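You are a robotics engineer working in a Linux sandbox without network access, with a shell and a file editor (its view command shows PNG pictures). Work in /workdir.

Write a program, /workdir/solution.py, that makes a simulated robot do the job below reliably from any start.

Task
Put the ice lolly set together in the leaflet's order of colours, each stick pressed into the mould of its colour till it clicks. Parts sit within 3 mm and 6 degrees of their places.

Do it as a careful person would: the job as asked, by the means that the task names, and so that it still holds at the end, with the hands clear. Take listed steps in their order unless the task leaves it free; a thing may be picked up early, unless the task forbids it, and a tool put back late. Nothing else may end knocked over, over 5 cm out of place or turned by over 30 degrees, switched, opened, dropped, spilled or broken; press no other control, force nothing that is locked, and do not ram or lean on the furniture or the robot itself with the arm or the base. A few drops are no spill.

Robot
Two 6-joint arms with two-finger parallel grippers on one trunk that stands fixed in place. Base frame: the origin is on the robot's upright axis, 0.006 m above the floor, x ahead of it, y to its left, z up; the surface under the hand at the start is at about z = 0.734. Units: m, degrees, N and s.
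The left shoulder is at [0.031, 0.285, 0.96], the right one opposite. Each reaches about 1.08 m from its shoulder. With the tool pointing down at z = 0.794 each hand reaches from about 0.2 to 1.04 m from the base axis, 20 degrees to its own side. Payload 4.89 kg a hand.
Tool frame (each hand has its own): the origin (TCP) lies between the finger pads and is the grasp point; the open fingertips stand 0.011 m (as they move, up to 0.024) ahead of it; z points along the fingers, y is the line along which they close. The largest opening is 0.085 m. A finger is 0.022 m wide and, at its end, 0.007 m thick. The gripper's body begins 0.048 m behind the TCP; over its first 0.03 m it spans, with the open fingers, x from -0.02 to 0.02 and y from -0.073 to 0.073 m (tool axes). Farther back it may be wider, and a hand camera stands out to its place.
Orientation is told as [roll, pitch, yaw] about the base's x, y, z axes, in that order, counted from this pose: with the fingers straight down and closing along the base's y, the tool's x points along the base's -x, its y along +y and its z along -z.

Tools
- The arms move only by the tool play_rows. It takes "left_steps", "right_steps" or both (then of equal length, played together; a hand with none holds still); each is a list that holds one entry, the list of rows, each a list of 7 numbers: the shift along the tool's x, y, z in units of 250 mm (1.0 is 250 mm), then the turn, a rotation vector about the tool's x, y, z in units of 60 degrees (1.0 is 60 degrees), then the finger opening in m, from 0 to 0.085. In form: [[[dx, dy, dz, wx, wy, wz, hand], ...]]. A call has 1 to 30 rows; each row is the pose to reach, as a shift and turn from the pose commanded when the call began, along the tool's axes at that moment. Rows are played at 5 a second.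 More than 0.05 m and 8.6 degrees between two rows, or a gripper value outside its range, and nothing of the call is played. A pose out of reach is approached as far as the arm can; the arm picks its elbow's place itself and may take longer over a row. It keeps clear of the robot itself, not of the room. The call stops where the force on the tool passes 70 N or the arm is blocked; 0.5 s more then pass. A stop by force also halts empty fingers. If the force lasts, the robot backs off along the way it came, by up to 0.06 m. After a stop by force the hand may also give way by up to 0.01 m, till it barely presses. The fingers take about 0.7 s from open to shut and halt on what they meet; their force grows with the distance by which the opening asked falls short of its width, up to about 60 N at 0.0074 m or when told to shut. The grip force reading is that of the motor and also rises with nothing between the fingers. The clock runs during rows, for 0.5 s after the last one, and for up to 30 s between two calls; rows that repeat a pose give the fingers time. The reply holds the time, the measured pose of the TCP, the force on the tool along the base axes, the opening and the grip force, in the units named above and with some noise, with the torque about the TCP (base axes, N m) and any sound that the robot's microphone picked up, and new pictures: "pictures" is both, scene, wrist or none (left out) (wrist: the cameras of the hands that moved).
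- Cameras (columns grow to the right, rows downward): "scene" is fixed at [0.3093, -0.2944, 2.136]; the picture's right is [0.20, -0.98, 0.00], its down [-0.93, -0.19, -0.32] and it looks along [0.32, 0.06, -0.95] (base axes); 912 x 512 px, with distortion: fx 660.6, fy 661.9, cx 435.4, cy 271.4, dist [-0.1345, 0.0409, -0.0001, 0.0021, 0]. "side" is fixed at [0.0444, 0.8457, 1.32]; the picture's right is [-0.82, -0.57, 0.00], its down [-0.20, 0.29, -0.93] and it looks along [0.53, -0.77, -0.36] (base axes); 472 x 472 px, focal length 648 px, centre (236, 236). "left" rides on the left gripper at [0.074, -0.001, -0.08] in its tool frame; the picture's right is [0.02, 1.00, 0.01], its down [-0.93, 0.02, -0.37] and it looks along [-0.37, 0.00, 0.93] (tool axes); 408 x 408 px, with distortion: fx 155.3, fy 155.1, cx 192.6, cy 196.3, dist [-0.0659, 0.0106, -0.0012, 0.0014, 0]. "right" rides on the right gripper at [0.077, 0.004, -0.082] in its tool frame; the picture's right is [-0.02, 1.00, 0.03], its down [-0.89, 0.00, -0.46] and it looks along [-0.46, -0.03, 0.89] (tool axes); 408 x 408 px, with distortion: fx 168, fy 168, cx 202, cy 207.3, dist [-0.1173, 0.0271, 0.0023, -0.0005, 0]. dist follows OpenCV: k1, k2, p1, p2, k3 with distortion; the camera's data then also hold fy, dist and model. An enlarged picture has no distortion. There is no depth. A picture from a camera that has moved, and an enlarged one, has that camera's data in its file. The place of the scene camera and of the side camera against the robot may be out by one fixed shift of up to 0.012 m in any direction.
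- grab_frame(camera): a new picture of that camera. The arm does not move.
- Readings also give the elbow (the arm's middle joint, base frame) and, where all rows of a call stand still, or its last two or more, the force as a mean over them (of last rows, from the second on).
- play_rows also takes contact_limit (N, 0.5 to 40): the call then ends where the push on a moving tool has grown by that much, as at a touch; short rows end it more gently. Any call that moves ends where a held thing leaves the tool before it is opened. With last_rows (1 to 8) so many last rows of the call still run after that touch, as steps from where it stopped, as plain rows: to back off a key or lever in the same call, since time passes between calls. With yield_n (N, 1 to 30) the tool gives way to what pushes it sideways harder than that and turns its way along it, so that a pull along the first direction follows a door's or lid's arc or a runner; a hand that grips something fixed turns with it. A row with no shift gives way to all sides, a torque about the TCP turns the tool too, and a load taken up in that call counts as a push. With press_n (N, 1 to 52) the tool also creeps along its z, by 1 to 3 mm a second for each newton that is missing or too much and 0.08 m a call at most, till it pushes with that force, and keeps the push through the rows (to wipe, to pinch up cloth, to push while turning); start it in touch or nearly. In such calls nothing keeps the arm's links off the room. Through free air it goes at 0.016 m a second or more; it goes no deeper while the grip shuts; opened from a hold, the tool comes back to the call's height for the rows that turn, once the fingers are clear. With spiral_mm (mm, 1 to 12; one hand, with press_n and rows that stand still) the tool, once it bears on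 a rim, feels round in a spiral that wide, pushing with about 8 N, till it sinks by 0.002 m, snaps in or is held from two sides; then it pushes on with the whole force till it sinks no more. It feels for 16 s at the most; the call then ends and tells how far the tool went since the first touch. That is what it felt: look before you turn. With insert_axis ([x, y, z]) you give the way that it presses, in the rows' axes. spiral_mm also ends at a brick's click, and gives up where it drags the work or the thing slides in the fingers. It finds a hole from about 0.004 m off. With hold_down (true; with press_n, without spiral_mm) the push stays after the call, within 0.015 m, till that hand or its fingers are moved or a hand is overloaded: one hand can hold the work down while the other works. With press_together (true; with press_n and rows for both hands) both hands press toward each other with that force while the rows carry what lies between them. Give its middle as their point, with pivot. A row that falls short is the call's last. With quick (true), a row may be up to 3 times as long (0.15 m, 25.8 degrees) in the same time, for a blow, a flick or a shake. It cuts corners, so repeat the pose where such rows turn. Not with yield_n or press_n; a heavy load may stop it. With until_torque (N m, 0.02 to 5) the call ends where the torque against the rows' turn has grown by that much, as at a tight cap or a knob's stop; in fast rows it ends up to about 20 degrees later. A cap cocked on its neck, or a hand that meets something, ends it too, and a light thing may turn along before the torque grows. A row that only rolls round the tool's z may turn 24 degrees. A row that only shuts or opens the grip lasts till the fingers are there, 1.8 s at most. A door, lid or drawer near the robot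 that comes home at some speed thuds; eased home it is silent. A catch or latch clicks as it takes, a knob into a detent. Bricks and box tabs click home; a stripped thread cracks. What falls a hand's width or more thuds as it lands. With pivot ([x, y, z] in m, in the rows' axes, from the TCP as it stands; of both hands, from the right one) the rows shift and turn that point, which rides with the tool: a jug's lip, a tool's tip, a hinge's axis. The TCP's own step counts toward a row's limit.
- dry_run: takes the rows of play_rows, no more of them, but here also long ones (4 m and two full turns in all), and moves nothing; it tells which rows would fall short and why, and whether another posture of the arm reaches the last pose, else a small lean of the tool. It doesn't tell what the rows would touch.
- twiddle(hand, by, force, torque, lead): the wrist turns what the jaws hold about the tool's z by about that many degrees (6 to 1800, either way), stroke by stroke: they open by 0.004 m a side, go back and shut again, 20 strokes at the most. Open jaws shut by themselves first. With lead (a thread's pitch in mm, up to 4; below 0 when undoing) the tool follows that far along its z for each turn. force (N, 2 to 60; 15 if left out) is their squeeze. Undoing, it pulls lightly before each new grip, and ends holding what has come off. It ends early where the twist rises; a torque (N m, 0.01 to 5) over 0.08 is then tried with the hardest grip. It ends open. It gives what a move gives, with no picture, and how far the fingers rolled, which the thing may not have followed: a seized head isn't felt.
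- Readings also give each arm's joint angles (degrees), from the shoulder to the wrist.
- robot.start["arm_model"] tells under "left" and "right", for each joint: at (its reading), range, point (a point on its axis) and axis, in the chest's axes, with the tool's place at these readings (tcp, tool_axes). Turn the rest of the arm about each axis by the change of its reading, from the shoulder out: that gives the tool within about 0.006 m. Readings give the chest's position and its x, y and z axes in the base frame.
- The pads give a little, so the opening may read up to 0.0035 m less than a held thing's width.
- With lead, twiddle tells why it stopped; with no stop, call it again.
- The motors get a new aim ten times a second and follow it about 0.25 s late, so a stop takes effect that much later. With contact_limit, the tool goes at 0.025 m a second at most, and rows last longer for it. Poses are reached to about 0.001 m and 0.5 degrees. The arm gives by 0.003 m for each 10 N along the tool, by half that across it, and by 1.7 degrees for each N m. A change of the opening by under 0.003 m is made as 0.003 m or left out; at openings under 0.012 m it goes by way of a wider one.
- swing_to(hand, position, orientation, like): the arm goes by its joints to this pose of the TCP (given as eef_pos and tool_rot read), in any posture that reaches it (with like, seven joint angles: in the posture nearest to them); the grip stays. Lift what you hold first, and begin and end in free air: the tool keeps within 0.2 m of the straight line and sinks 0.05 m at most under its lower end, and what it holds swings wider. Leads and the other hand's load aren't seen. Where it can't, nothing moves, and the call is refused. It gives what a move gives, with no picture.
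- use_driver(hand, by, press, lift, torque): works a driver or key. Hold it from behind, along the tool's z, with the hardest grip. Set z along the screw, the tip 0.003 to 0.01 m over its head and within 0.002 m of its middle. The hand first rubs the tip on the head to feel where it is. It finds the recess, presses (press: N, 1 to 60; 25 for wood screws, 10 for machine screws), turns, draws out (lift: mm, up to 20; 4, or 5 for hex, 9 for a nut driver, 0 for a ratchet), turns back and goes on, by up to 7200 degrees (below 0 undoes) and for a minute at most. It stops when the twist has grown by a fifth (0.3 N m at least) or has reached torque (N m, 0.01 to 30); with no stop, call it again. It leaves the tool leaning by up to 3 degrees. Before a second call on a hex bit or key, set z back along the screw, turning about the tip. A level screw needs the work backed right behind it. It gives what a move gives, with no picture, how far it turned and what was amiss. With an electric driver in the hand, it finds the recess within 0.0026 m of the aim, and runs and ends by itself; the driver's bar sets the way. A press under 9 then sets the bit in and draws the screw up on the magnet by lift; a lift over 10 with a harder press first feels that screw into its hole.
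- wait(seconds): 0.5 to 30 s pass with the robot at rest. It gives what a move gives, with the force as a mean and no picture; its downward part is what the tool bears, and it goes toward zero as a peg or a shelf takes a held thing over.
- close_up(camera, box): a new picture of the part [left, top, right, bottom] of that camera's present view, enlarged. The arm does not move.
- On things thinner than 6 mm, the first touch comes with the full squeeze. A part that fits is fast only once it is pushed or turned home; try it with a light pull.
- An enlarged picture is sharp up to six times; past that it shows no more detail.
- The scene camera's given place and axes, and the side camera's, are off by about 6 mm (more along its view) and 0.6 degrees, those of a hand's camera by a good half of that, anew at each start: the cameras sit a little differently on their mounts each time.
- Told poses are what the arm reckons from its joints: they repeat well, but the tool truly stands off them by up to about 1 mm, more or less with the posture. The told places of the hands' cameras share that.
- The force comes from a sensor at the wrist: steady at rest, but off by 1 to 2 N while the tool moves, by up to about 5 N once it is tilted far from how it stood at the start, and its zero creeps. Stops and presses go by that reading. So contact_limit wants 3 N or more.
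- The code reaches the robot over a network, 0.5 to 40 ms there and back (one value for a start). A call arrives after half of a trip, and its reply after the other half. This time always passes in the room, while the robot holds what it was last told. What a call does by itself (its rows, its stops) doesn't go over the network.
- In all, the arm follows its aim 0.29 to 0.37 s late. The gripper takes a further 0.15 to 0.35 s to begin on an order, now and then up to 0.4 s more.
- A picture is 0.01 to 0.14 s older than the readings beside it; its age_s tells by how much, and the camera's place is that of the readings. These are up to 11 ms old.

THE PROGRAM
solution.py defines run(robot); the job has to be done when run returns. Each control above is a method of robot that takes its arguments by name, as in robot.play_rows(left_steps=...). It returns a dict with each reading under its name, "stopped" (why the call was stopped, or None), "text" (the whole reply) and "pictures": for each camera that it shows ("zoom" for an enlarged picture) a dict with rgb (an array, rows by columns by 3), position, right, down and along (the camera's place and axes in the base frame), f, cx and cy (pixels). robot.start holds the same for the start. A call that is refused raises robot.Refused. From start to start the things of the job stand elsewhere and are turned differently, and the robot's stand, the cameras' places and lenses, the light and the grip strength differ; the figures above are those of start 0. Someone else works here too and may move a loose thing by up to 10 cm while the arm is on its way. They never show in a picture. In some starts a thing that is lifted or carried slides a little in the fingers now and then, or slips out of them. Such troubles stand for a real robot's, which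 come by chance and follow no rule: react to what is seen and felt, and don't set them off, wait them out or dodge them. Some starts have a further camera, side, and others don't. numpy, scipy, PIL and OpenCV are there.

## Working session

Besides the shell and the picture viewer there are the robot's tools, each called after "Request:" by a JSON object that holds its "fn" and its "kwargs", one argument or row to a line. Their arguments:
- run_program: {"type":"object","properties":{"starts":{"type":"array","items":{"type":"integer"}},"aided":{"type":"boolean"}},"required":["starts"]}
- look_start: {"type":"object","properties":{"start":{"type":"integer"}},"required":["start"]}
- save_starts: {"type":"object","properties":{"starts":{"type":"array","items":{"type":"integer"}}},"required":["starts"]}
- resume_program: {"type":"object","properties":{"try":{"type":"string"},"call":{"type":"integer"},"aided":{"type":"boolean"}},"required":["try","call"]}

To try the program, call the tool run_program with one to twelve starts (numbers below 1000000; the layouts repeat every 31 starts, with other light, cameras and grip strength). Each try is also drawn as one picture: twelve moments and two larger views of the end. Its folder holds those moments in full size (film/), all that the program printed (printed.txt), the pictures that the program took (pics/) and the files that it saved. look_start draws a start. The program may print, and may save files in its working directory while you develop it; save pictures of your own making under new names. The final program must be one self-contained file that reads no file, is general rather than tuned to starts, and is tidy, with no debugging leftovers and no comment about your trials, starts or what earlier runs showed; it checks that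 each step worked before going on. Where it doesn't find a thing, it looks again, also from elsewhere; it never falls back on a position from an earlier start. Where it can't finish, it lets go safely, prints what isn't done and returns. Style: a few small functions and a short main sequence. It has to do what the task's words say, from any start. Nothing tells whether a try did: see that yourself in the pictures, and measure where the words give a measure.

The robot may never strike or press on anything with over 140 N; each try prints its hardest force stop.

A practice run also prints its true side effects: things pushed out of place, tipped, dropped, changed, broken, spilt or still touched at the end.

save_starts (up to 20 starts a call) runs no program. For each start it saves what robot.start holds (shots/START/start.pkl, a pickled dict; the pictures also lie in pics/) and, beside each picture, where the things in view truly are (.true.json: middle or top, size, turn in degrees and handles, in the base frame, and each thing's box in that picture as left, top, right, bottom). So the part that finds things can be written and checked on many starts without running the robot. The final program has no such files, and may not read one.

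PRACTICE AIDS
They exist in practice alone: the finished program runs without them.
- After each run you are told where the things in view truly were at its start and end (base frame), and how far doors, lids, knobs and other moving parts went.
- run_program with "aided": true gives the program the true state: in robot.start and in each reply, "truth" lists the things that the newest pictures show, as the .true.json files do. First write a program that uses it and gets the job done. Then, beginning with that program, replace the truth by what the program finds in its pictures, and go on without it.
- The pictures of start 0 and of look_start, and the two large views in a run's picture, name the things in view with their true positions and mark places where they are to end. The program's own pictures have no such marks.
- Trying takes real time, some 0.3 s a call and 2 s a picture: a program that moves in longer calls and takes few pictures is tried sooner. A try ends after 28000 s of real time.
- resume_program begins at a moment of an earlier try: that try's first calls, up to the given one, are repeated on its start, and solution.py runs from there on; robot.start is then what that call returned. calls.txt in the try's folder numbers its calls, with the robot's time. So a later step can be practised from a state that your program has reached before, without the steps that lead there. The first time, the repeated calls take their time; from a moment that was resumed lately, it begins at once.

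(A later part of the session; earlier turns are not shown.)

```bash
cd /workdir && cat src/60_grasps.py src/50_arm.py
```

```text
# ---------------------------------------------------------------- choosing grasps

Grasp = namedtuple("Grasp", "top skew width cost hold")

# Where parts may be gripped: whether by the top end, the point (x, z), the turn of the closing line
# from the part's y, the width there, how far the fingertips may go past the point, and a cost.
SITES = {
    "rack": [(True, (x, 4), 0, RACK_WIDTH, (9, 5, 3, 1.5, 0), abs(x) / 25) for x in (0, -15, 15, -30, 30)]
            + [(True, (0, 4), 90, 17, (9, 6, 3, 1.5, 0), 1)],
    "mould": [(True, (0, 73), 0, 47, (7, 3), 0), (True, (0, 73), 90, 27, (7, 3), 0.1),
              (False, (0, 32), 0, 40, (7, 4), 0), (False, (0, 32), 90, 20, (9, 4), 0),
              (False, (0, 44), 0, 40, (7, 4), 0.5), (False, (0, 44), 90, 20, (9, 4), 0.5)],
    "stick": [(True, (0, 76), 90, 11.5, (13, 8, 4), 0), (True, (0, 76), 0, 21, (13, 8, 4), 1),
              (True, (0, 70), 0, 20.5, (4, 2, 0), 3), (False, (0, 24), 90, 3.6, (9, 5), 0.2),
              (False, (0, 24), 0, 10, (9, 5), 0), (False, (0, 30), 0, 10, (9, 5, 3), 0.3),
              (False, (0, 14), 0, 10, (9, 5, 3), 0.5), (False, (0, 3), 0, 10, (9, 4), 2),
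              (False, (0, 48), 0, 47, (8, 4, -2), 1.5), (False, (0, 48), 90, 27, (8, 0, -8), 1.5)],
}
SKEWS = (0, 12, -12, 24, -24, 36, -36)
HAND_OVER_COST = 2.5


@lru_cache(None)
def grasps(kind, size):
    """All ways to hold a part; hold is the tool's pose in the part's frame.

    A skewed grasp takes a part over its corners, which helps at the end of the arm's reach.
    """
    result = []
    for top, (x, z), across, width, depths, cost in SITES[kind]:
        width *= size * MM
        for flip, lean, depth in itertools.product((0, 180), range(-180, 180, 10), depths):
            if abs(lean) <= 130 if top else abs(lean) >= 60:
                extra = (depths[0] - depth) / 10 + (0 if top else max(0, 90 - abs(lean)) / 20)
                for skew in SKEWS if kind != "rack" and 50 <= abs(lean) <= 130 else [0]:
                    hold = (shift(x * size * MM, 0, z * size * MM) @ turn("z", across + flip + skew) @ turn("y", lean)
                            @ DOWN @ shift(z=depth * MM - fingertip(width)))
                    result.append(Grasp(top, skew, width, cost + extra + 3 * bool(skew) + abs(skew) / 10, hold))
    return result


def cheapest(options, surcharge):
    """The least cost and its item among (cost, item) options; surcharges are reckoned only as needed."""
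    best = (np.inf, None)
    for cost, item in sorted(options, key=lambda option: option[0]):
        if cost >= best[0]:
            break
        best = min(best, (cost + surcharge(item), item), key=lambda option: option[0])
    return best


def finger_room(place, width, obstacles):
    """A cost for how tight it is round a hand at a pose, and how far each finger should stand off."""
    options = []
    for room in (6 * MM, 3 * MM, 1.5 * MM):
        closing = fingertip(width) - fingertip(width + 2 * room)
        gap = clearance(gripper(place @ shift(z=max(closing, 0)), width + 2 * room), obstacles, 4 * MM)
        if gap > 0:
            gap = min(clearance(gripper(place @ shift(z=-back), width + 2 * room), obstacles, gap)
                      for back in (0.015, 0.035))
        options.append((4 * (1 - min(gap, room) / (4 * MM)) ** 2 if gap > 0.3 * MM else np.inf, -room))
        if not -5 * MM < gap < room / 2:
            break
    return min(options)[0], -min(options)[1]


def slant(places):
    """The angle of the tool against straight down."""
    return np.degrees(np.arccos(np.clip(-places[..., 2, 2], -1, 1)))


def seatings(bench, side, part, choices):
    """For each grasp and each way round, the cost of seating a part with it, obstacles aside."""
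    options, choices = [], [grasp for grasp in choices if grasp.top and not grasp.skew]
    for seat in (bench.seat(part), bench.seat(part) @ turn("z", 180)) if choices else ():
        places = seat @ np.array([grasp.hold for grasp in choices])
        costs = (strain(side, places) + strain(side, shift(z=HOVER[part.kind]) @ places)) / 2
        costs += np.where(slant(places) < 52, (slant(places) / 25) ** 2, np.inf)
        options += [(cost + grasp.cost, (grasp, seat)) for cost, grasp in zip(costs, choices)]
    return [option for option in options if option[0] < np.inf]


def seating_room(bench, part, grasp, seat):
    return finger_room(seat @ grasp.hold, grasp.width, bench.obstacles(part))


def best_seating(bench, side, part, choices):
    return cheapest(seatings(bench, side, part, choices), lambda item: seating_room(bench, part, *item)[0])


def plan_pick(bench, arms, part, shunned):
    """The arm and grasp that take a part up and, directly or by hand-overs, lead to its seat best."""
    choices, obstacles = grasps(part.kind, bench.size), bench.obstacles()
    places = part.place @ np.array([grasp.hold for grasp in choices])
    onward = {arm: best_seating(bench, arm.side, part, choices)[0] for arm in arms}
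    options = []
    for arm, other in itertools.permutations(arms):
        costs = sum(strain(arm.side, p) for p in (places, places @ shift(z=-0.07), shift(z=0.07) @ places)) / 3
        costs += np.where(slant(places) < 65, (slant(places) / 35) ** 2, np.inf)
        costs += abs(joints_for(arm.side, places) - joints_for(arm.side, arm.place)).max(1) / 300
        for cost, grasp in zip(costs, choices):
            if cost < np.inf:
                cost += sum(2 for failed in shunned if rows_between(failed.hold, grasp.hold, 5 * MM) < 2)
                options += [(cost + extra, (arm, grasp, seat))
                            for extra, (_, seat) in seatings(bench, arm.side, part, [grasp])]
                if part.kind != "rack":
                    extra = 2 * HAND_OVER_COST + onward[arm] if grasp.top else HAND_OVER_COST + onward[other]
                    options.append((cost + grasp.cost + extra, (arm, grasp, None)))

    def surcharge(item):
        arm, grasp, seat = item
        cost = finger_room(part.place @ grasp.hold, grasp.width, obstacles)[0]
        if cost < np.inf:
            eye = (part.place @ grasp.hold @ shift(z=-0.07) @ arm.camera.mount)[:3, 3]
            cost += 2 * np.any([thing.hides(part.points[::20], eye) for thing in bench.besides(part)], 0).mean()
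            cost += 200 * max(0, 0.015 - arm_room(arm.side, part.place @ grasp.hold, obstacles))
            cost += 0 if seat is None else seating_room(bench, part, grasp, seat)[0]
        return cost

    _, choice = cheapest(options, surcharge)
    if not choice:
        raise Trouble(f"no hand can get at the {part}")
    return choice[:2]


def plan_lift(bench, arm):
    """The shift that takes a gripped part out from under what overhangs it, before it is lifted."""
    def gaps(step):
        moved = arm.part.at(pose(step) @ arm.part.place), gripper(pose(step) @ arm.place, arm.width)
        return np.array([min(clearance(thing, [other], 6 * MM) for thing in moved)
                         for other in bench.obstacles(arm.part)])

    def scraping(aside):
        steps = [aside / 3, aside * 2 / 3] + [aside + (0, 0, z) for z in np.arange(0, 0.11, 0.008)]
        return np.maximum(0, before - np.min([gaps(step) for step in steps], 0)).sum() / MM

    before, options = gaps(np.zeros(3)), [(0, np.zeros(3))]
    if before.min() > -5 * MM and arm.part.kind != "rack":
        options += [(1 + 50 * reach, apply(turn("z", heading), np.array([reach, 0, 2 * MM])))
                    for reach in (0.01, 0.02, 0.035, 0.05) for heading in range(0, 360, 30)]
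    return cheapest(options, scraping)[1]


def plan_hand_over(bench, giver, taker):
    """The taker's grasp, and the pose in which the giver holds the part out to it."""
    part, held = giver.part, giver.grasp
    choices = [grasp for grasp in grasps(part.kind, bench.size)
               if grasp.top != held.top and not grasp.skew and grasp.hold[:3, 2] @ held.hold[:3, 2] < 0.3]
    if held.top:
        options = [(grasp.cost + abs(grasp.hold[:3, 2] @ held.hold[:3, 2] + 0.3), (grasp, None)) for grasp in choices]
    else:
        options = seatings(bench, taker.side, part, choices)
    options = [(cost + extra, (*item, spot)) for extra, spot in meeting_spots(bench, part) for cost, item in options]
    obstacles, best = [gripper(held.hold, held.width + 0.01), part.at(np.eye(4))], {}

    def surcharge(item):
        grasp, seat, spot = item
        cost = finger_room(grasp.hold, grasp.width, obstacles)[0]
        if cost < np.inf:
            best[id(item)] = meeting(bench, spot, giver, taker, grasp, seat)
            cost += best[id(item)][0] + (0 if seat is None else seating_room(bench, part, grasp, seat)[0])
        return cost

    _, choice = cheapest(options, surcharge)
    if not choice:
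        raise Trouble(f"the {part} can't be passed to the other hand")
    return choice[0], best[id(choice)][1]


@lru_cache(None)
def attitudes():
    """Tool orientations from straight down to level."""
    return np.array([turn("z", heading) @ turn("y", lean) @ turn("z", roll) @ DOWN for lean in range(10, 91, 10)
                     for heading in range(0, 360, 15) for roll in range(0, 360, 15)])


def meeting_spots(bench, part):
    """Low, free points between the arms with their costs: a near one, and one well away from the table's edge."""
    def crowding(spot):
        return 100 * (0.09 - min(thing.gap(spot[None], 0.09) for thing in bench.besides(part)))

    ys, heights = np.arange(-0.18, 0.19, 0.06), np.arange(0.12, 0.3, 0.02)
    return [cheapest([(max(15 * (0.8 - x), 3 * (x - 0.8)) + abs(y) + 10 * z, np.array([x, y, bench.level + z]))
                      for x, y, z in itertools.product(xs, ys, heights)], crowding)
            for xs in (np.arange(0.54, 0.67, 0.03), np.arange(0.76, 0.95, 0.02))]


def meeting(bench, spot, giver, taker, grasp, seat):
    """The easiest pose for a part between two hands, each on its own side, with its cost."""
    giving = pose(spot) @ attitudes()
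    taking = giving @ inv(giver.grasp.hold) @ grasp.hold
    apart = (taking - giving)[:, 1, 2] * MIRRORS[giver.side][1, 1] * HAND
    wrists = np.minimum(*((places @ shift(z=-HAND))[:, 2, 3] for places in (giving, taking)))
    usable = (apart > 0.24) & (wrists > bench.level + 0.18)
    giving, taking = giving[usable], taking[usable]
    back = shift(z=-0.07)
    costs = strain(giver.side, giving) + strain(taker.side, taking) + strain(taker.side, taking @ back)
    costs += strain(giver.side, giving @ shift(z=-0.05)) + 5 * np.maximum(0, 0.32 - apart[usable])
    costs += (slant(giving) / 120) ** 2 + (slant(taking) / 120) ** 2
    onward = [] if seat is None else [(taker, taking, seat @ grasp.hold)]
    for arm, places, other_end in [(giver, giving, giver.place), (taker, taking, taker.place)] + onward:
        costs += abs(joints_for(arm.side, places) - joints_for(arm.side, other_end)).max(1) / 500

    def crowding(k):
        gap = min(arm_room(giver.side, giving[k], obstacles), arm_room(taker.side, taking[k], obstacles), 0.03)
        for thing in (gripper(giving[k], giver.width), giver.part.at(giving[k] @ inv(giver.grasp.hold)),
                      gripper(taking[k], grasp.width), gripper(taking[k] @ back, WIDE_OPEN)):
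            if gap < 0.017 or (gap := clearance(thing, obstacles, gap)) < 0.017:
                return np.inf
        return 30 * (0.03 - gap)

    obstacles = bench.obstacles(giver.part)
    cost, k = cheapest([(costs[k], k) for k in np.argsort(costs)[:60] if costs[k] < np.inf], crowding)
    return cost, None if k is None else giving[k] @ inv(giver.grasp.hold)
# ---------------------------------------------------------------- arms

UPPER_ARM, FOREARM, WRIST_ASIDE, WRIST_AHEAD, HAND, LINK_RADIUS = 0.425, 0.392, 0.134, 0.1, 0.242, 0.05
SHOULDER = np.array([0.06, 0.42, 0.96])
JOINT_LIMITS = np.array([[-100, 100], [-60, 110], [6, 158], [-40, 250], [15, 165], [-172, 172]])
MIRRORS = {"left": np.eye(4), "right": np.diag([1.0, -1, 1, 1])}
HOME = pose((0.33, 0.45, 1.03)) @ DOWN
WIDE_OPEN = 0.085


def joints_for(side, places):
    """The joint angles for tool poses, elbow up; not a number where they are out of reach."""
    places = MIRRORS[side] @ places @ MIRRORS[side]
    x, z = places[..., :3, 0], places[..., :3, 2]
    wrist = places[..., :3, 3] - HAND * z - SHOULDER
    with np.errstate(invalid="ignore"):
        pan = np.arctan2(wrist[..., 1], wrist[..., 0]) + np.arcsin(WRIST_ASIDE / norm(wrist[..., :2], axis=-1))
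        out = np.stack([np.cos(pan), np.sin(pan), 0 * pan], -1)
        aside = np.cross((0, 0, 1), out)
        ahead = unit(np.cross(z, aside))
        far, high = dot(wrist - WRIST_AHEAD * ahead, out), (wrist - WRIST_AHEAD * ahead)[..., 2]
        elbow = np.arccos((far ** 2 + high ** 2 - UPPER_ARM ** 2 - FOREARM ** 2) / (2 * UPPER_ARM * FOREARM))
        lift = np.arctan2(far, high) - np.arctan2(FOREARM * np.sin(elbow), UPPER_ARM + FOREARM * np.cos(elbow))
        bend = lift + elbow + np.arctan2(ahead[..., 2], dot(ahead, out))
        roll = np.arctan2(dot(np.cross(ahead, x), z), -dot(ahead, x))
        return np.degrees(np.stack([-pan, lift, elbow, bend, np.arccos(-dot(z, aside)), roll], -1))


def chain(side, joints):
    """The poses of the elbow, of the wrist's three joints and of the tool, for joint angles."""
    pan, lift, elbow, bend, swing, roll = joints
    links = [pose(SHOULDER) @ turn("z", -pan) @ turn("y", lift) @ shift(z=UPPER_ARM),
             turn("y", elbow) @ shift(z=FOREARM), turn("y", -bend) @ shift(y=-WRIST_ASIDE), shift(WRIST_AHEAD),
             turn("x", swing - 90) @ turn("z", roll) @ shift(z=-HAND) @ DOWN]
    return MIRRORS[side] @ list(itertools.accumulate(links, np.matmul)) @ MIRRORS[side]


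def arm_room(side, place, obstacles):
    """The gap between the obstacles and the forearm and wrist, for a tool pose."""
    corners = chain(side, joints_for(side, place))[:4, :3, 3]
    points = np.linspace(corners[:-1], corners[1:], 12).reshape(-1, 3)
    return min(thing.gap(points, 0.1) for thing in obstacles) - LINK_RADIUS


def strain(side, places):
    """A cost that grows near the joints' limits and is infinite beyond them."""
    joints = joints_for(side, places)
    room = np.minimum(joints - JOINT_LIMITS[:, 0], JOINT_LIMITS[:, 1] - joints)
    cost = dot((1 - ramp(room, 0, np.array([20, 20, 25, 30, 30, 15]))) ** 2, (1, 1, 3, 2, 2, 2))
    return np.where((room > 0).all(-1), cost, np.inf)


def rows_between(start, goal, stride=0.045):
    twist = twist_of(inv(start) @ goal)
    return max(norm(twist[:3]) / stride, np.degrees(norm(twist[3:])) / 8)


def sweep(side, start, goal):
    """Tool poses along the straight way of the joints, each at most one row from the last."""
    ends = joints_for(side, np.array([start, goal]))
    for count in itertools.count(int(rows_between(start, goal)) + 1):
        places = [chain(side, joints)[-1] for joints in np.linspace(*ends, count + 1)]
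        if all(rows_between(a, b) <= 1 for a, b in zip(places, places[1:])):
            return places[1:]


class Arm:
    """One arm with its camera and what it holds."""

    def __init__(self, robot, side):
        self.robot, self.side, self.home = robot, side, MIRRORS[side] @ HOME @ MIRRORS[side]
        self.opening, self.part, self.grasp = WIDE_OPEN, None, None
        self.update(robot.start)
        self.camera = Camera(robot, side, self)

    def update(self, reply):
        roll, pitch, yaw = reply[f"{self.side}_tool_rot"]
        self.place = pose(reply[f"{self.side}_eef_pos"]) @ turn("z", yaw) @ turn("y", pitch) @ turn("x", roll) @ DOWN
        self.width = reply[f"{self.side}_grip_width"]
        if self.part:
            self.part.place = self.place @ inv(self.grasp.hold)

    def play(self, places, **options):
        """Move through tool poses; a held part that is gone afterwards is trouble."""
        twists = [twist_of(inv(self.place) @ place) for place in places]
        rows = [np.r_[twist[:3] / 0.25, np.degrees(twist[3:]) / 60, self.opening].tolist() for twist in twists]
        try:
            reply = self.robot.play_rows(**{f"{self.side}_steps": [rows]}, **options)
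        except self.robot.Refused as refusal:
            raise Trouble(f"a move was refused: {refusal}") from refusal
        self.update(reply)
        if self.part and "snap" in str(reply.get("heard")):
            self.part.clicked = True
        if self.part and self.width < self.opening + 1.5 * MM:
            part, self.part = self.part, None
            raise Trouble(f"the {part} slipped out of the fingers")
        return reply

    def trace(self, places):
        """Move through any number of poses in free air, and come to rest."""
        places = places + places[-1:]
        for first in range(0, len(places), 21):
            chunk = places[first:first + 21]
            reply = self.play(chunk)
            if rows_between(self.place, chunk[-1]) > 0.5:
                raise Trouble(f"the {self.side} arm stopped short: {reply['stopped']}")

    def line(self, goal, stride=0.03):
        """Tool poses along a straight line."""
        count, twist = int(rows_between(self.place, goal, stride)) + 1, twist_of(inv(self.place) @ goal)
        return [self.place @ twisted(twist * (k + 1) / count) for k in range(count)]

    def slide(self, goal, stride=0.03):
        self.trace(self.line(goal, stride))

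    def feel(self, goal, limit):
        """Go slowly toward a pose; True if something was touched on the way."""
        return bool(self.play(self.line(goal, max(4 * MM, distance(goal, self.place) / 25)),
                              contact_limit=limit)["stopped"])

    def push_down(self, force, radius=0):
        """Bear down with a force, circling twice at a radius (mm) if given. Gives how far the hand sank."""
        height, shares = self.place[2, 3], np.linspace(0, 1, 25 if radius else 8)[1:]
        steps = radius * MM * np.minimum(1, 5 * np.minimum(shares, 1 - shares)) * np.exp(4j * np.pi * shares)
        self.play([shift(step.real, step.imag) @ self.place for step in steps],
                  press_n=force, insert_axis=(-self.place[2, :3]).tolist())
        return height - self.place[2, 3]

    def spread(self, opening):
        if opening != self.opening:
            self.opening = opening
            self.play([self.place])

    def close_on(self, part, grasp):
        doubt = (8 if grasp.skew else 2) * MM
        self.spread(max(0, grasp.width - doubt - 6 * MM))
        if self.width < 1.5 * MM or abs(self.width - grasp.width) > doubt:
            width = self.width
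            self.let_go()
            raise Trouble(f"the fingers shut to {width / MM:.1f} mm, not on the {part}")
        self.part, self.grasp = part, grasp._replace(width=self.width)

    def let_go(self, room=5 * MM):
        """Open a little and back away along the fingers."""
        self.part = None
        self.spread(min(WIDE_OPEN, max(self.width + 2 * room, 0.014)))
        self.slide(self.place @ shift(z=-0.05), 0.02)

    def raised(self, place, height):
        """A pose like the given one but at a height, drawn in toward the shoulder as far as needed."""
        inward = unit((MIRRORS[self.side][:3, :3] @ SHOULDER - place[:3, 3]) * (1, 1, 0))
        for pull in np.arange(0, 0.3, 0.01):
            higher = pose(pull * inward + (0, 0, max(0, height - place[2, 3]))) @ place
            if joints_for(self.side, higher)[2] > 20:
                return higher
        return place

    def travel(self, goal, obstacles):
        """Go to a pose by the most direct way that keeps the hand and its load off the obstacles."""
        def room(place):
            load = [self.part.at(place @ inv(self.grasp.hold))] if self.part else []
            gaps = [clearance(thing, obstacles, 0.025) for thing in [gripper(place, opening)] + load]
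            return min(*gaps, arm_room(self.side, place, obstacles) + 0.01)

        if rows_between(self.place, goal) < 0.06:
            return
        opening, obstacles = max(self.opening, self.width), [thing for thing in obstacles if thing is not self.part]
        ends = [(self.place, room(self.place)), (goal, room(goal))]
        heights = min(self.place[2, 3], goal[2, 3]) + np.array([0.03, 0.06, 0.1, 0.15, 0.24])
        routes = [[]] + [[self.raised(end, height) for end, _ in ends] for height in heights]
        routes += [[route[0], self.home, route[1]] for route in routes[-2:]]
        best = (-np.inf, [])
        for route in routes:
            stops = [self.place, *route, goal]
            if np.isfinite(joints_for(self.side, np.array(stops))).all():
                places = [place for a, b in zip(stops, stops[1:]) if rows_between(a, b) > 0.01
                          for place in sweep(self.side, a, b)]
                spare = min(room(place) - min(0.024, *(gap - 2 * MM + 0.2 * distance(place, end)
                                                       for end, gap in ends)) for place in places)
                best = best_of([best, (spare, places)])
                if spare >= 0:
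                    break
        if best[0] < -0.012:
            raise Trouble(f"the {self.side} arm finds no clear way")
        self.trace(best[1])
```

```bash
cd /workdir && cat src/10_geometry.py src/20_shapes.py
```

```text
"""Put the ice lolly set together: rack on the stand, moulds in the rack, sticks in the moulds.

Things are located by fitting the edges of their shapes to close-ups. Poses are 4 x 4 matrices in
the base frame, in metres and degrees; shapes are drawn in millimetres at the set's nominal size.
"""
import itertools
from collections import namedtuple
from functools import lru_cache

import cv2
import numpy as np
from numpy.linalg import inv, norm
from scipy.optimize import linear_sum_assignment
from scipy.spatial import ConvexHull
from scipy.spatial.transform import Rotation

MM = 0.001
HUES = {"red": 0, "orange": 23, "yellow": 45, "green": 107, "blue": 215, "purple": 288}


class Trouble(Exception):
    """A step did not go as planned."""


# ---------------------------------------------------------------- poses

def pose(position=(0, 0, 0), rotation=np.eye(3)):
    matrix = np.eye(4)
    matrix[:3, :3], matrix[:3, 3] = rotation, position
    return matrix


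def shift(x=0, y=0, z=0):
    return pose((x, y, z))


def turn(axis, degrees):
    return twisted(np.r_[0, 0, 0, np.radians(degrees) * np.eye(3)["xyz".index(axis)]])


def twisted(twist):
    """The pose of a shift and a rotation vector."""
    return pose(twist[:3], cv2.Rodrigues(np.array(twist[3:], float))[0])


def twist_of(matrix):
    return np.r_[matrix[:3, 3], Rotation.from_matrix(matrix[:3, :3]).as_rotvec()]


def apply(matrix, points):
    return points @ matrix[:3, :3].T + matrix[:3, 3]


def distance(first, second):
    return norm((first - second)[:3, 3])


def unit(vectors):
    return vectors / (norm(vectors, axis=-1, keepdims=True) + 1e-12)


def dot(a, b):
    return (a * b).sum(-1)


def ramp(value, low, high):
    return np.clip((value - low) / (high - low), 0, 1)


DOWN = turn("y", 180)


# ---------------------------------------------------------------- shapes

def ring(width, depth, z, radius=0, x=0, y=0):
    """The corners of a level rectangle, rounded by a radius."""
    corners = []
    for quarter, (sx, sy) in enumerate([(1, 1), (-1, 1), (-1, -1), (1, -1)]):
        for angle in np.radians(90 * quarter + np.array([0, 30, 60, 90] if radius else [0])):
            corners.append((x + sx * (width / 2 - radius) + radius * np.cos(angle),
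                            y + sy * (depth / 2 - radius) + radius * np.sin(angle), z))
    return corners


def block(width, depth, bottom, top, radius=0, x=0, y=0):
    return ring(width, depth, bottom, radius, x, y) + ring(width, depth, top, radius, x, y)


def hull_edges(hull):
    """Each edge of a convex hull: its two ends and the normals of its two faces."""
    normals = hull.equations[:, :3]
    for face, neighbours in enumerate(hull.neighbors):
        for corner, other in enumerate(neighbours):
            if other > face and normals[face] @ normals[other] < 0.9999:
                start, end = hull.points[np.delete(hull.simplices[face], corner)]
                yield start, end, normals[face], normals[other], hull.points.mean(0)


class Shape:
    """A body of convex pieces with outlines marked on its top, and sample points on all edges.

    Where the pieces join without a seam, the edges are taken from an outline instead.
    """

    def __init__(self, pieces, marks=(), spacing=2.5, outline=None):
        hulls = [ConvexHull(np.array(piece) * MM) for piece in pieces]
        self.planes = [np.unique(hull.equations.round(7), axis=0) for hull in hulls]
        self.lows = np.array([hull.min_bound for hull in hulls])
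        self.highs = np.array([hull.max_bound for hull in hulls])
        self.middle = (self.lows.min(0) + self.highs.max(0)) / 2
        self.radius = norm(self.highs.max(0) - self.middle)
        edges = [edge for piece in outline or pieces for edge in hull_edges(ConvexHull(np.array(piece) * MM))]
        for mark in marks:
            corners, up = np.array(mark) * MM, np.array([0, 0, 1.0])
            sides = zip(corners, np.roll(corners, 1, 0)) if len(corners) > 2 else [corners]
            edges += [(start, end, up, -up, start) for start, end in sides]
        samples, lengths = [], []
        for start, end, first, second, core in edges:
            length = norm(end - start)
            count = max(round(length / (spacing * MM)), int(length > 0.5 * MM))
            for share in (np.arange(count) + 0.5) / max(count, 1):
                point = start + share * (end - start)
                samples.append((point, unit(end - start), first, second, 0.75 * point + 0.25 * core))
                lengths.append(length / count)
        self.points, self.tangents, self.first, self.second, self.inner = np.swapaxes(samples, 0, 1)
        self.lengths = np.array(lengths)
        self.sharp = dot(self.first, self.second) < 0.6
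        self.probes = self.points + 1.5 * MM * self.first * (dot(self.first, self.second) == -1)[:, None]


PITCH, PIN_X, POST_TOP, PIN_TOP = 38, 127, 72, 88
RACK_WIDTH, RACK_TOP = 58, 8
COLLAR, MOULD_TOP, GUARD, STICK_TOP = 62, 84, 51, 90
SLOTS = [PITCH * (k - 2.5) for k in range(6)]
POCKETS = list(itertools.product((-80, 0, 80), (-36, 36)))

SHAPES = {
    "stand": Shape([block(289, 88.5, 0, 14)]
                   + [block(18, 18, 14, POST_TOP, 9, x) for x in (-PIN_X, PIN_X)]
                   + [block(8, 8, POST_TOP, PIN_TOP - 1.5, 4, x) + ring(5, 5, PIN_TOP, 2.5, x)
                      for x in (-PIN_X, PIN_X)],
                   [[(-135, -41.4, 14), (135, -41.4, 14)]], 5),
    "rack": Shape([block(276, 8.5, 0, RACK_TOP, y=y) for y in (-24.75, 24.75)]
                  + [block(17, RACK_WIDTH, 0, RACK_TOP, x=x + PITCH / 2) for x in SLOTS[:-1]]
                  + [block(32.5, RACK_WIDTH, 0, RACK_TOP, x=x) for x in (-121.75, 121.75)],
                  [ring(21, 41, RACK_TOP, x=x) for x in SLOTS] + [ring(9, 9, RACK_TOP, x=x) for x in (-PIN_X, PIN_X)],
                  6, [block(276, RACK_WIDTH, 0, RACK_TOP)]),
    "mould": Shape([ring(12.5, 24, 0, 3) + ring(18, 35, 5, 4) + block(20, 40, 16, COLLAR, 5),
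                    block(27, 47, COLLAR, MOULD_TOP, 5)], [ring(15, 35, MOULD_TOP - 1.5, 4.5)]),
    "stick": Shape([ring(2, 6, 0, 0.8) + block(3.6, 10, 3, 44, 1.5),
                    ring(11.2, 31.2, 44, 3.7) + block(14.2, 34.2, 45.5, GUARD, 4.5),
                    block(27, 47, GUARD, 54, 5),
                    ring(9.7, 18, 54, 3.5) + ring(11.5, 21, 85.5, 3.5) + ring(8.2, 16, STICK_TOP, 3)],
                   [ring(8.2, 16, STICK_TOP, 3)]),
    "mould board": Shape([block(280, 240, 0, 6, x=-5, y=41), block(240, 135, 6, 46)],
                         [ring(42, 22, 46, x=x, y=y) for x, y in POCKETS], 8),
    "stick board": Shape([block(280, 150, 0, 6, x=-5), block(232, 122, 6, 46)],
                         [ring(11, 5, 46, x=x, y=y) for x, y in POCKETS], 8),
    "table": Shape([block(3000, 3000, -500, 0)], spacing=3000),
    "leaflet": Shape([block(420, 300, -2, 0, y=150)],
                     [ring(402, 261, 0, y=137), [(-201, 137, 0), (201, 137, 0)]]
                     + [[(x, 7, 0), (x, 268, 0)] for x in (-100.5, 0, 100.5)], 12),
}


def fingertip(opening):
    """How far the fingertips stand ahead of the TCP at an opening."""
    return np.sqrt(0.05715 ** 2 - (opening / 2 - 0.005) ** 2) - 0.0324


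def pads(opening):
    """The two finger pads, each in two layers, for an opening in millimetres."""
    tip = fingertip(opening * MM) / MM
    outline = [(side * x, tip - z) for side in (-1, 1) for x, z in ((7, 0), (9.25, 1), (11, 3.5), (11, 37))]
    return [[(x, side * (opening / 2 + y), z) for x, z in outline for y in layer]
            for side in (-1, 1) for layer in ((0, 1.5), (1.5, 6.5))]


@lru_cache(None)
def gripper_shape(opening, with_camera):
    """The whole hand, for an opening in millimetres."""
    tip, face = fingertip(opening * MM) / MM, opening / 2
    pieces = [ring(30, 30, -49) + block(40, 86, -102, -80), block(80, 80, -250, -100, 40),
              block(24, 35, -130, -84, x=-44)] + [block(45, 40, -128, -80, x=85)] * with_camera
    pad = [(x, face + y, tip - z) for x, z in ((8, 0), (11, 3), (11, 37)) for y in (0, 6.7)]
    back = [(7, face + y, tip - z) for y, z in ((6, 6.5), (11, 6.5), (13.6, 11), (13.6, 42), (6, 42))]
    links = [(13, face + 1, tip - 40), (13, face + 14, tip - 40), (13, face + 33, tip - 46),
             (19.5, face + 1, tip - 62), (19.5, 6, -88), (19.5, 20, -88), (8, 68, tip - 94)]
    pieces += [[(sx * x, sy * y, z) for x, y, z in piece for sx in (-1, 1)]
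               for piece in (pad, back, links) for sy in (-1, 1)]
    return Shape(pieces, spacing=5)


class Thing:
    """A shape at a pose and a size."""

    def __init__(self, kind, place, size=1.0, colour=None, shape=None):
        self.kind, self.place, self.size, self.colour = kind, place, size, colour
        self.shape, self.clicked = shape or SHAPES[kind], False

    def __str__(self):
        return f"{self.colour} {self.kind}" if self.colour in HUES else self.kind

    def at(self, place):
        return Thing(self.kind, place, self.size, self.colour, self.shape)

    def outward(self, points):
        return apply(self.place, self.size * np.asarray(points))

    def inward(self, points):
        return (points - self.place[:3, 3]) @ self.place[:3, :3] / self.size

    @property
    def middle(self):
        return self.outward(self.shape.middle)

    @property
    def points(self):
        return self.outward(self.shape.points)

    def hides(self, points, eye):
        """Which of the points it hides from an eye."""
        points, eye = self.inward(points), self.inward(eye)
        hidden = np.zeros(len(points), bool)
        toward = self.shape.middle - eye
        near = toward @ toward - (unit(points - eye) @ toward) ** 2 < self.shape.radius ** 2
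        for planes in self.shape.planes if near.any() else ():
            height = points[near] @ planes[:, :3].T + planes[:, 3] + 0.15 * MM
            slope = (eye - points[near]) @ planes[:, :3].T + 1e-12
            enter = np.where(slope < 0, -height / slope, 0).max(1)
            leave = np.where(slope > 0, -height / slope, 1).min(1)
            hidden[near] |= enter < leave
        return hidden

    def gap(self, points, enough=0.01):
        """How near the points come to it, if nearer than enough; below zero inside."""
        local, shape, least = self.inward(points), self.shape, enough / self.size
        local = local[norm(local - shape.middle, axis=1) < shape.radius + least]
        for planes, low, high in zip(shape.planes, shape.lows, shape.highs) if len(local) else ():
            near = local[((local > low - max(least, 0)) & (local < high + max(least, 0))).all(1)]
            least = (near @ planes[:, :3].T + planes[:, 3]).max(1).min(initial=least)
        return least * self.size


def gripper(place, opening, with_camera=True):
    return Thing("gripper", place, shape=gripper_shape(round(opening / MM), with_camera))


def clearance(thing, others, enough):
    """The least gap between a thing and the others, if less than enough."""
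    points, middle = thing.points, thing.middle
    for other in others:
        if norm(other.middle - middle) < 1.1 * (thing.shape.radius + other.shape.radius) + enough:
            gap = other.gap(points, enough + 0.01)
            if gap < enough + 0.009:
                enough = min(gap, thing.gap(other.points, enough))
    return enough
```

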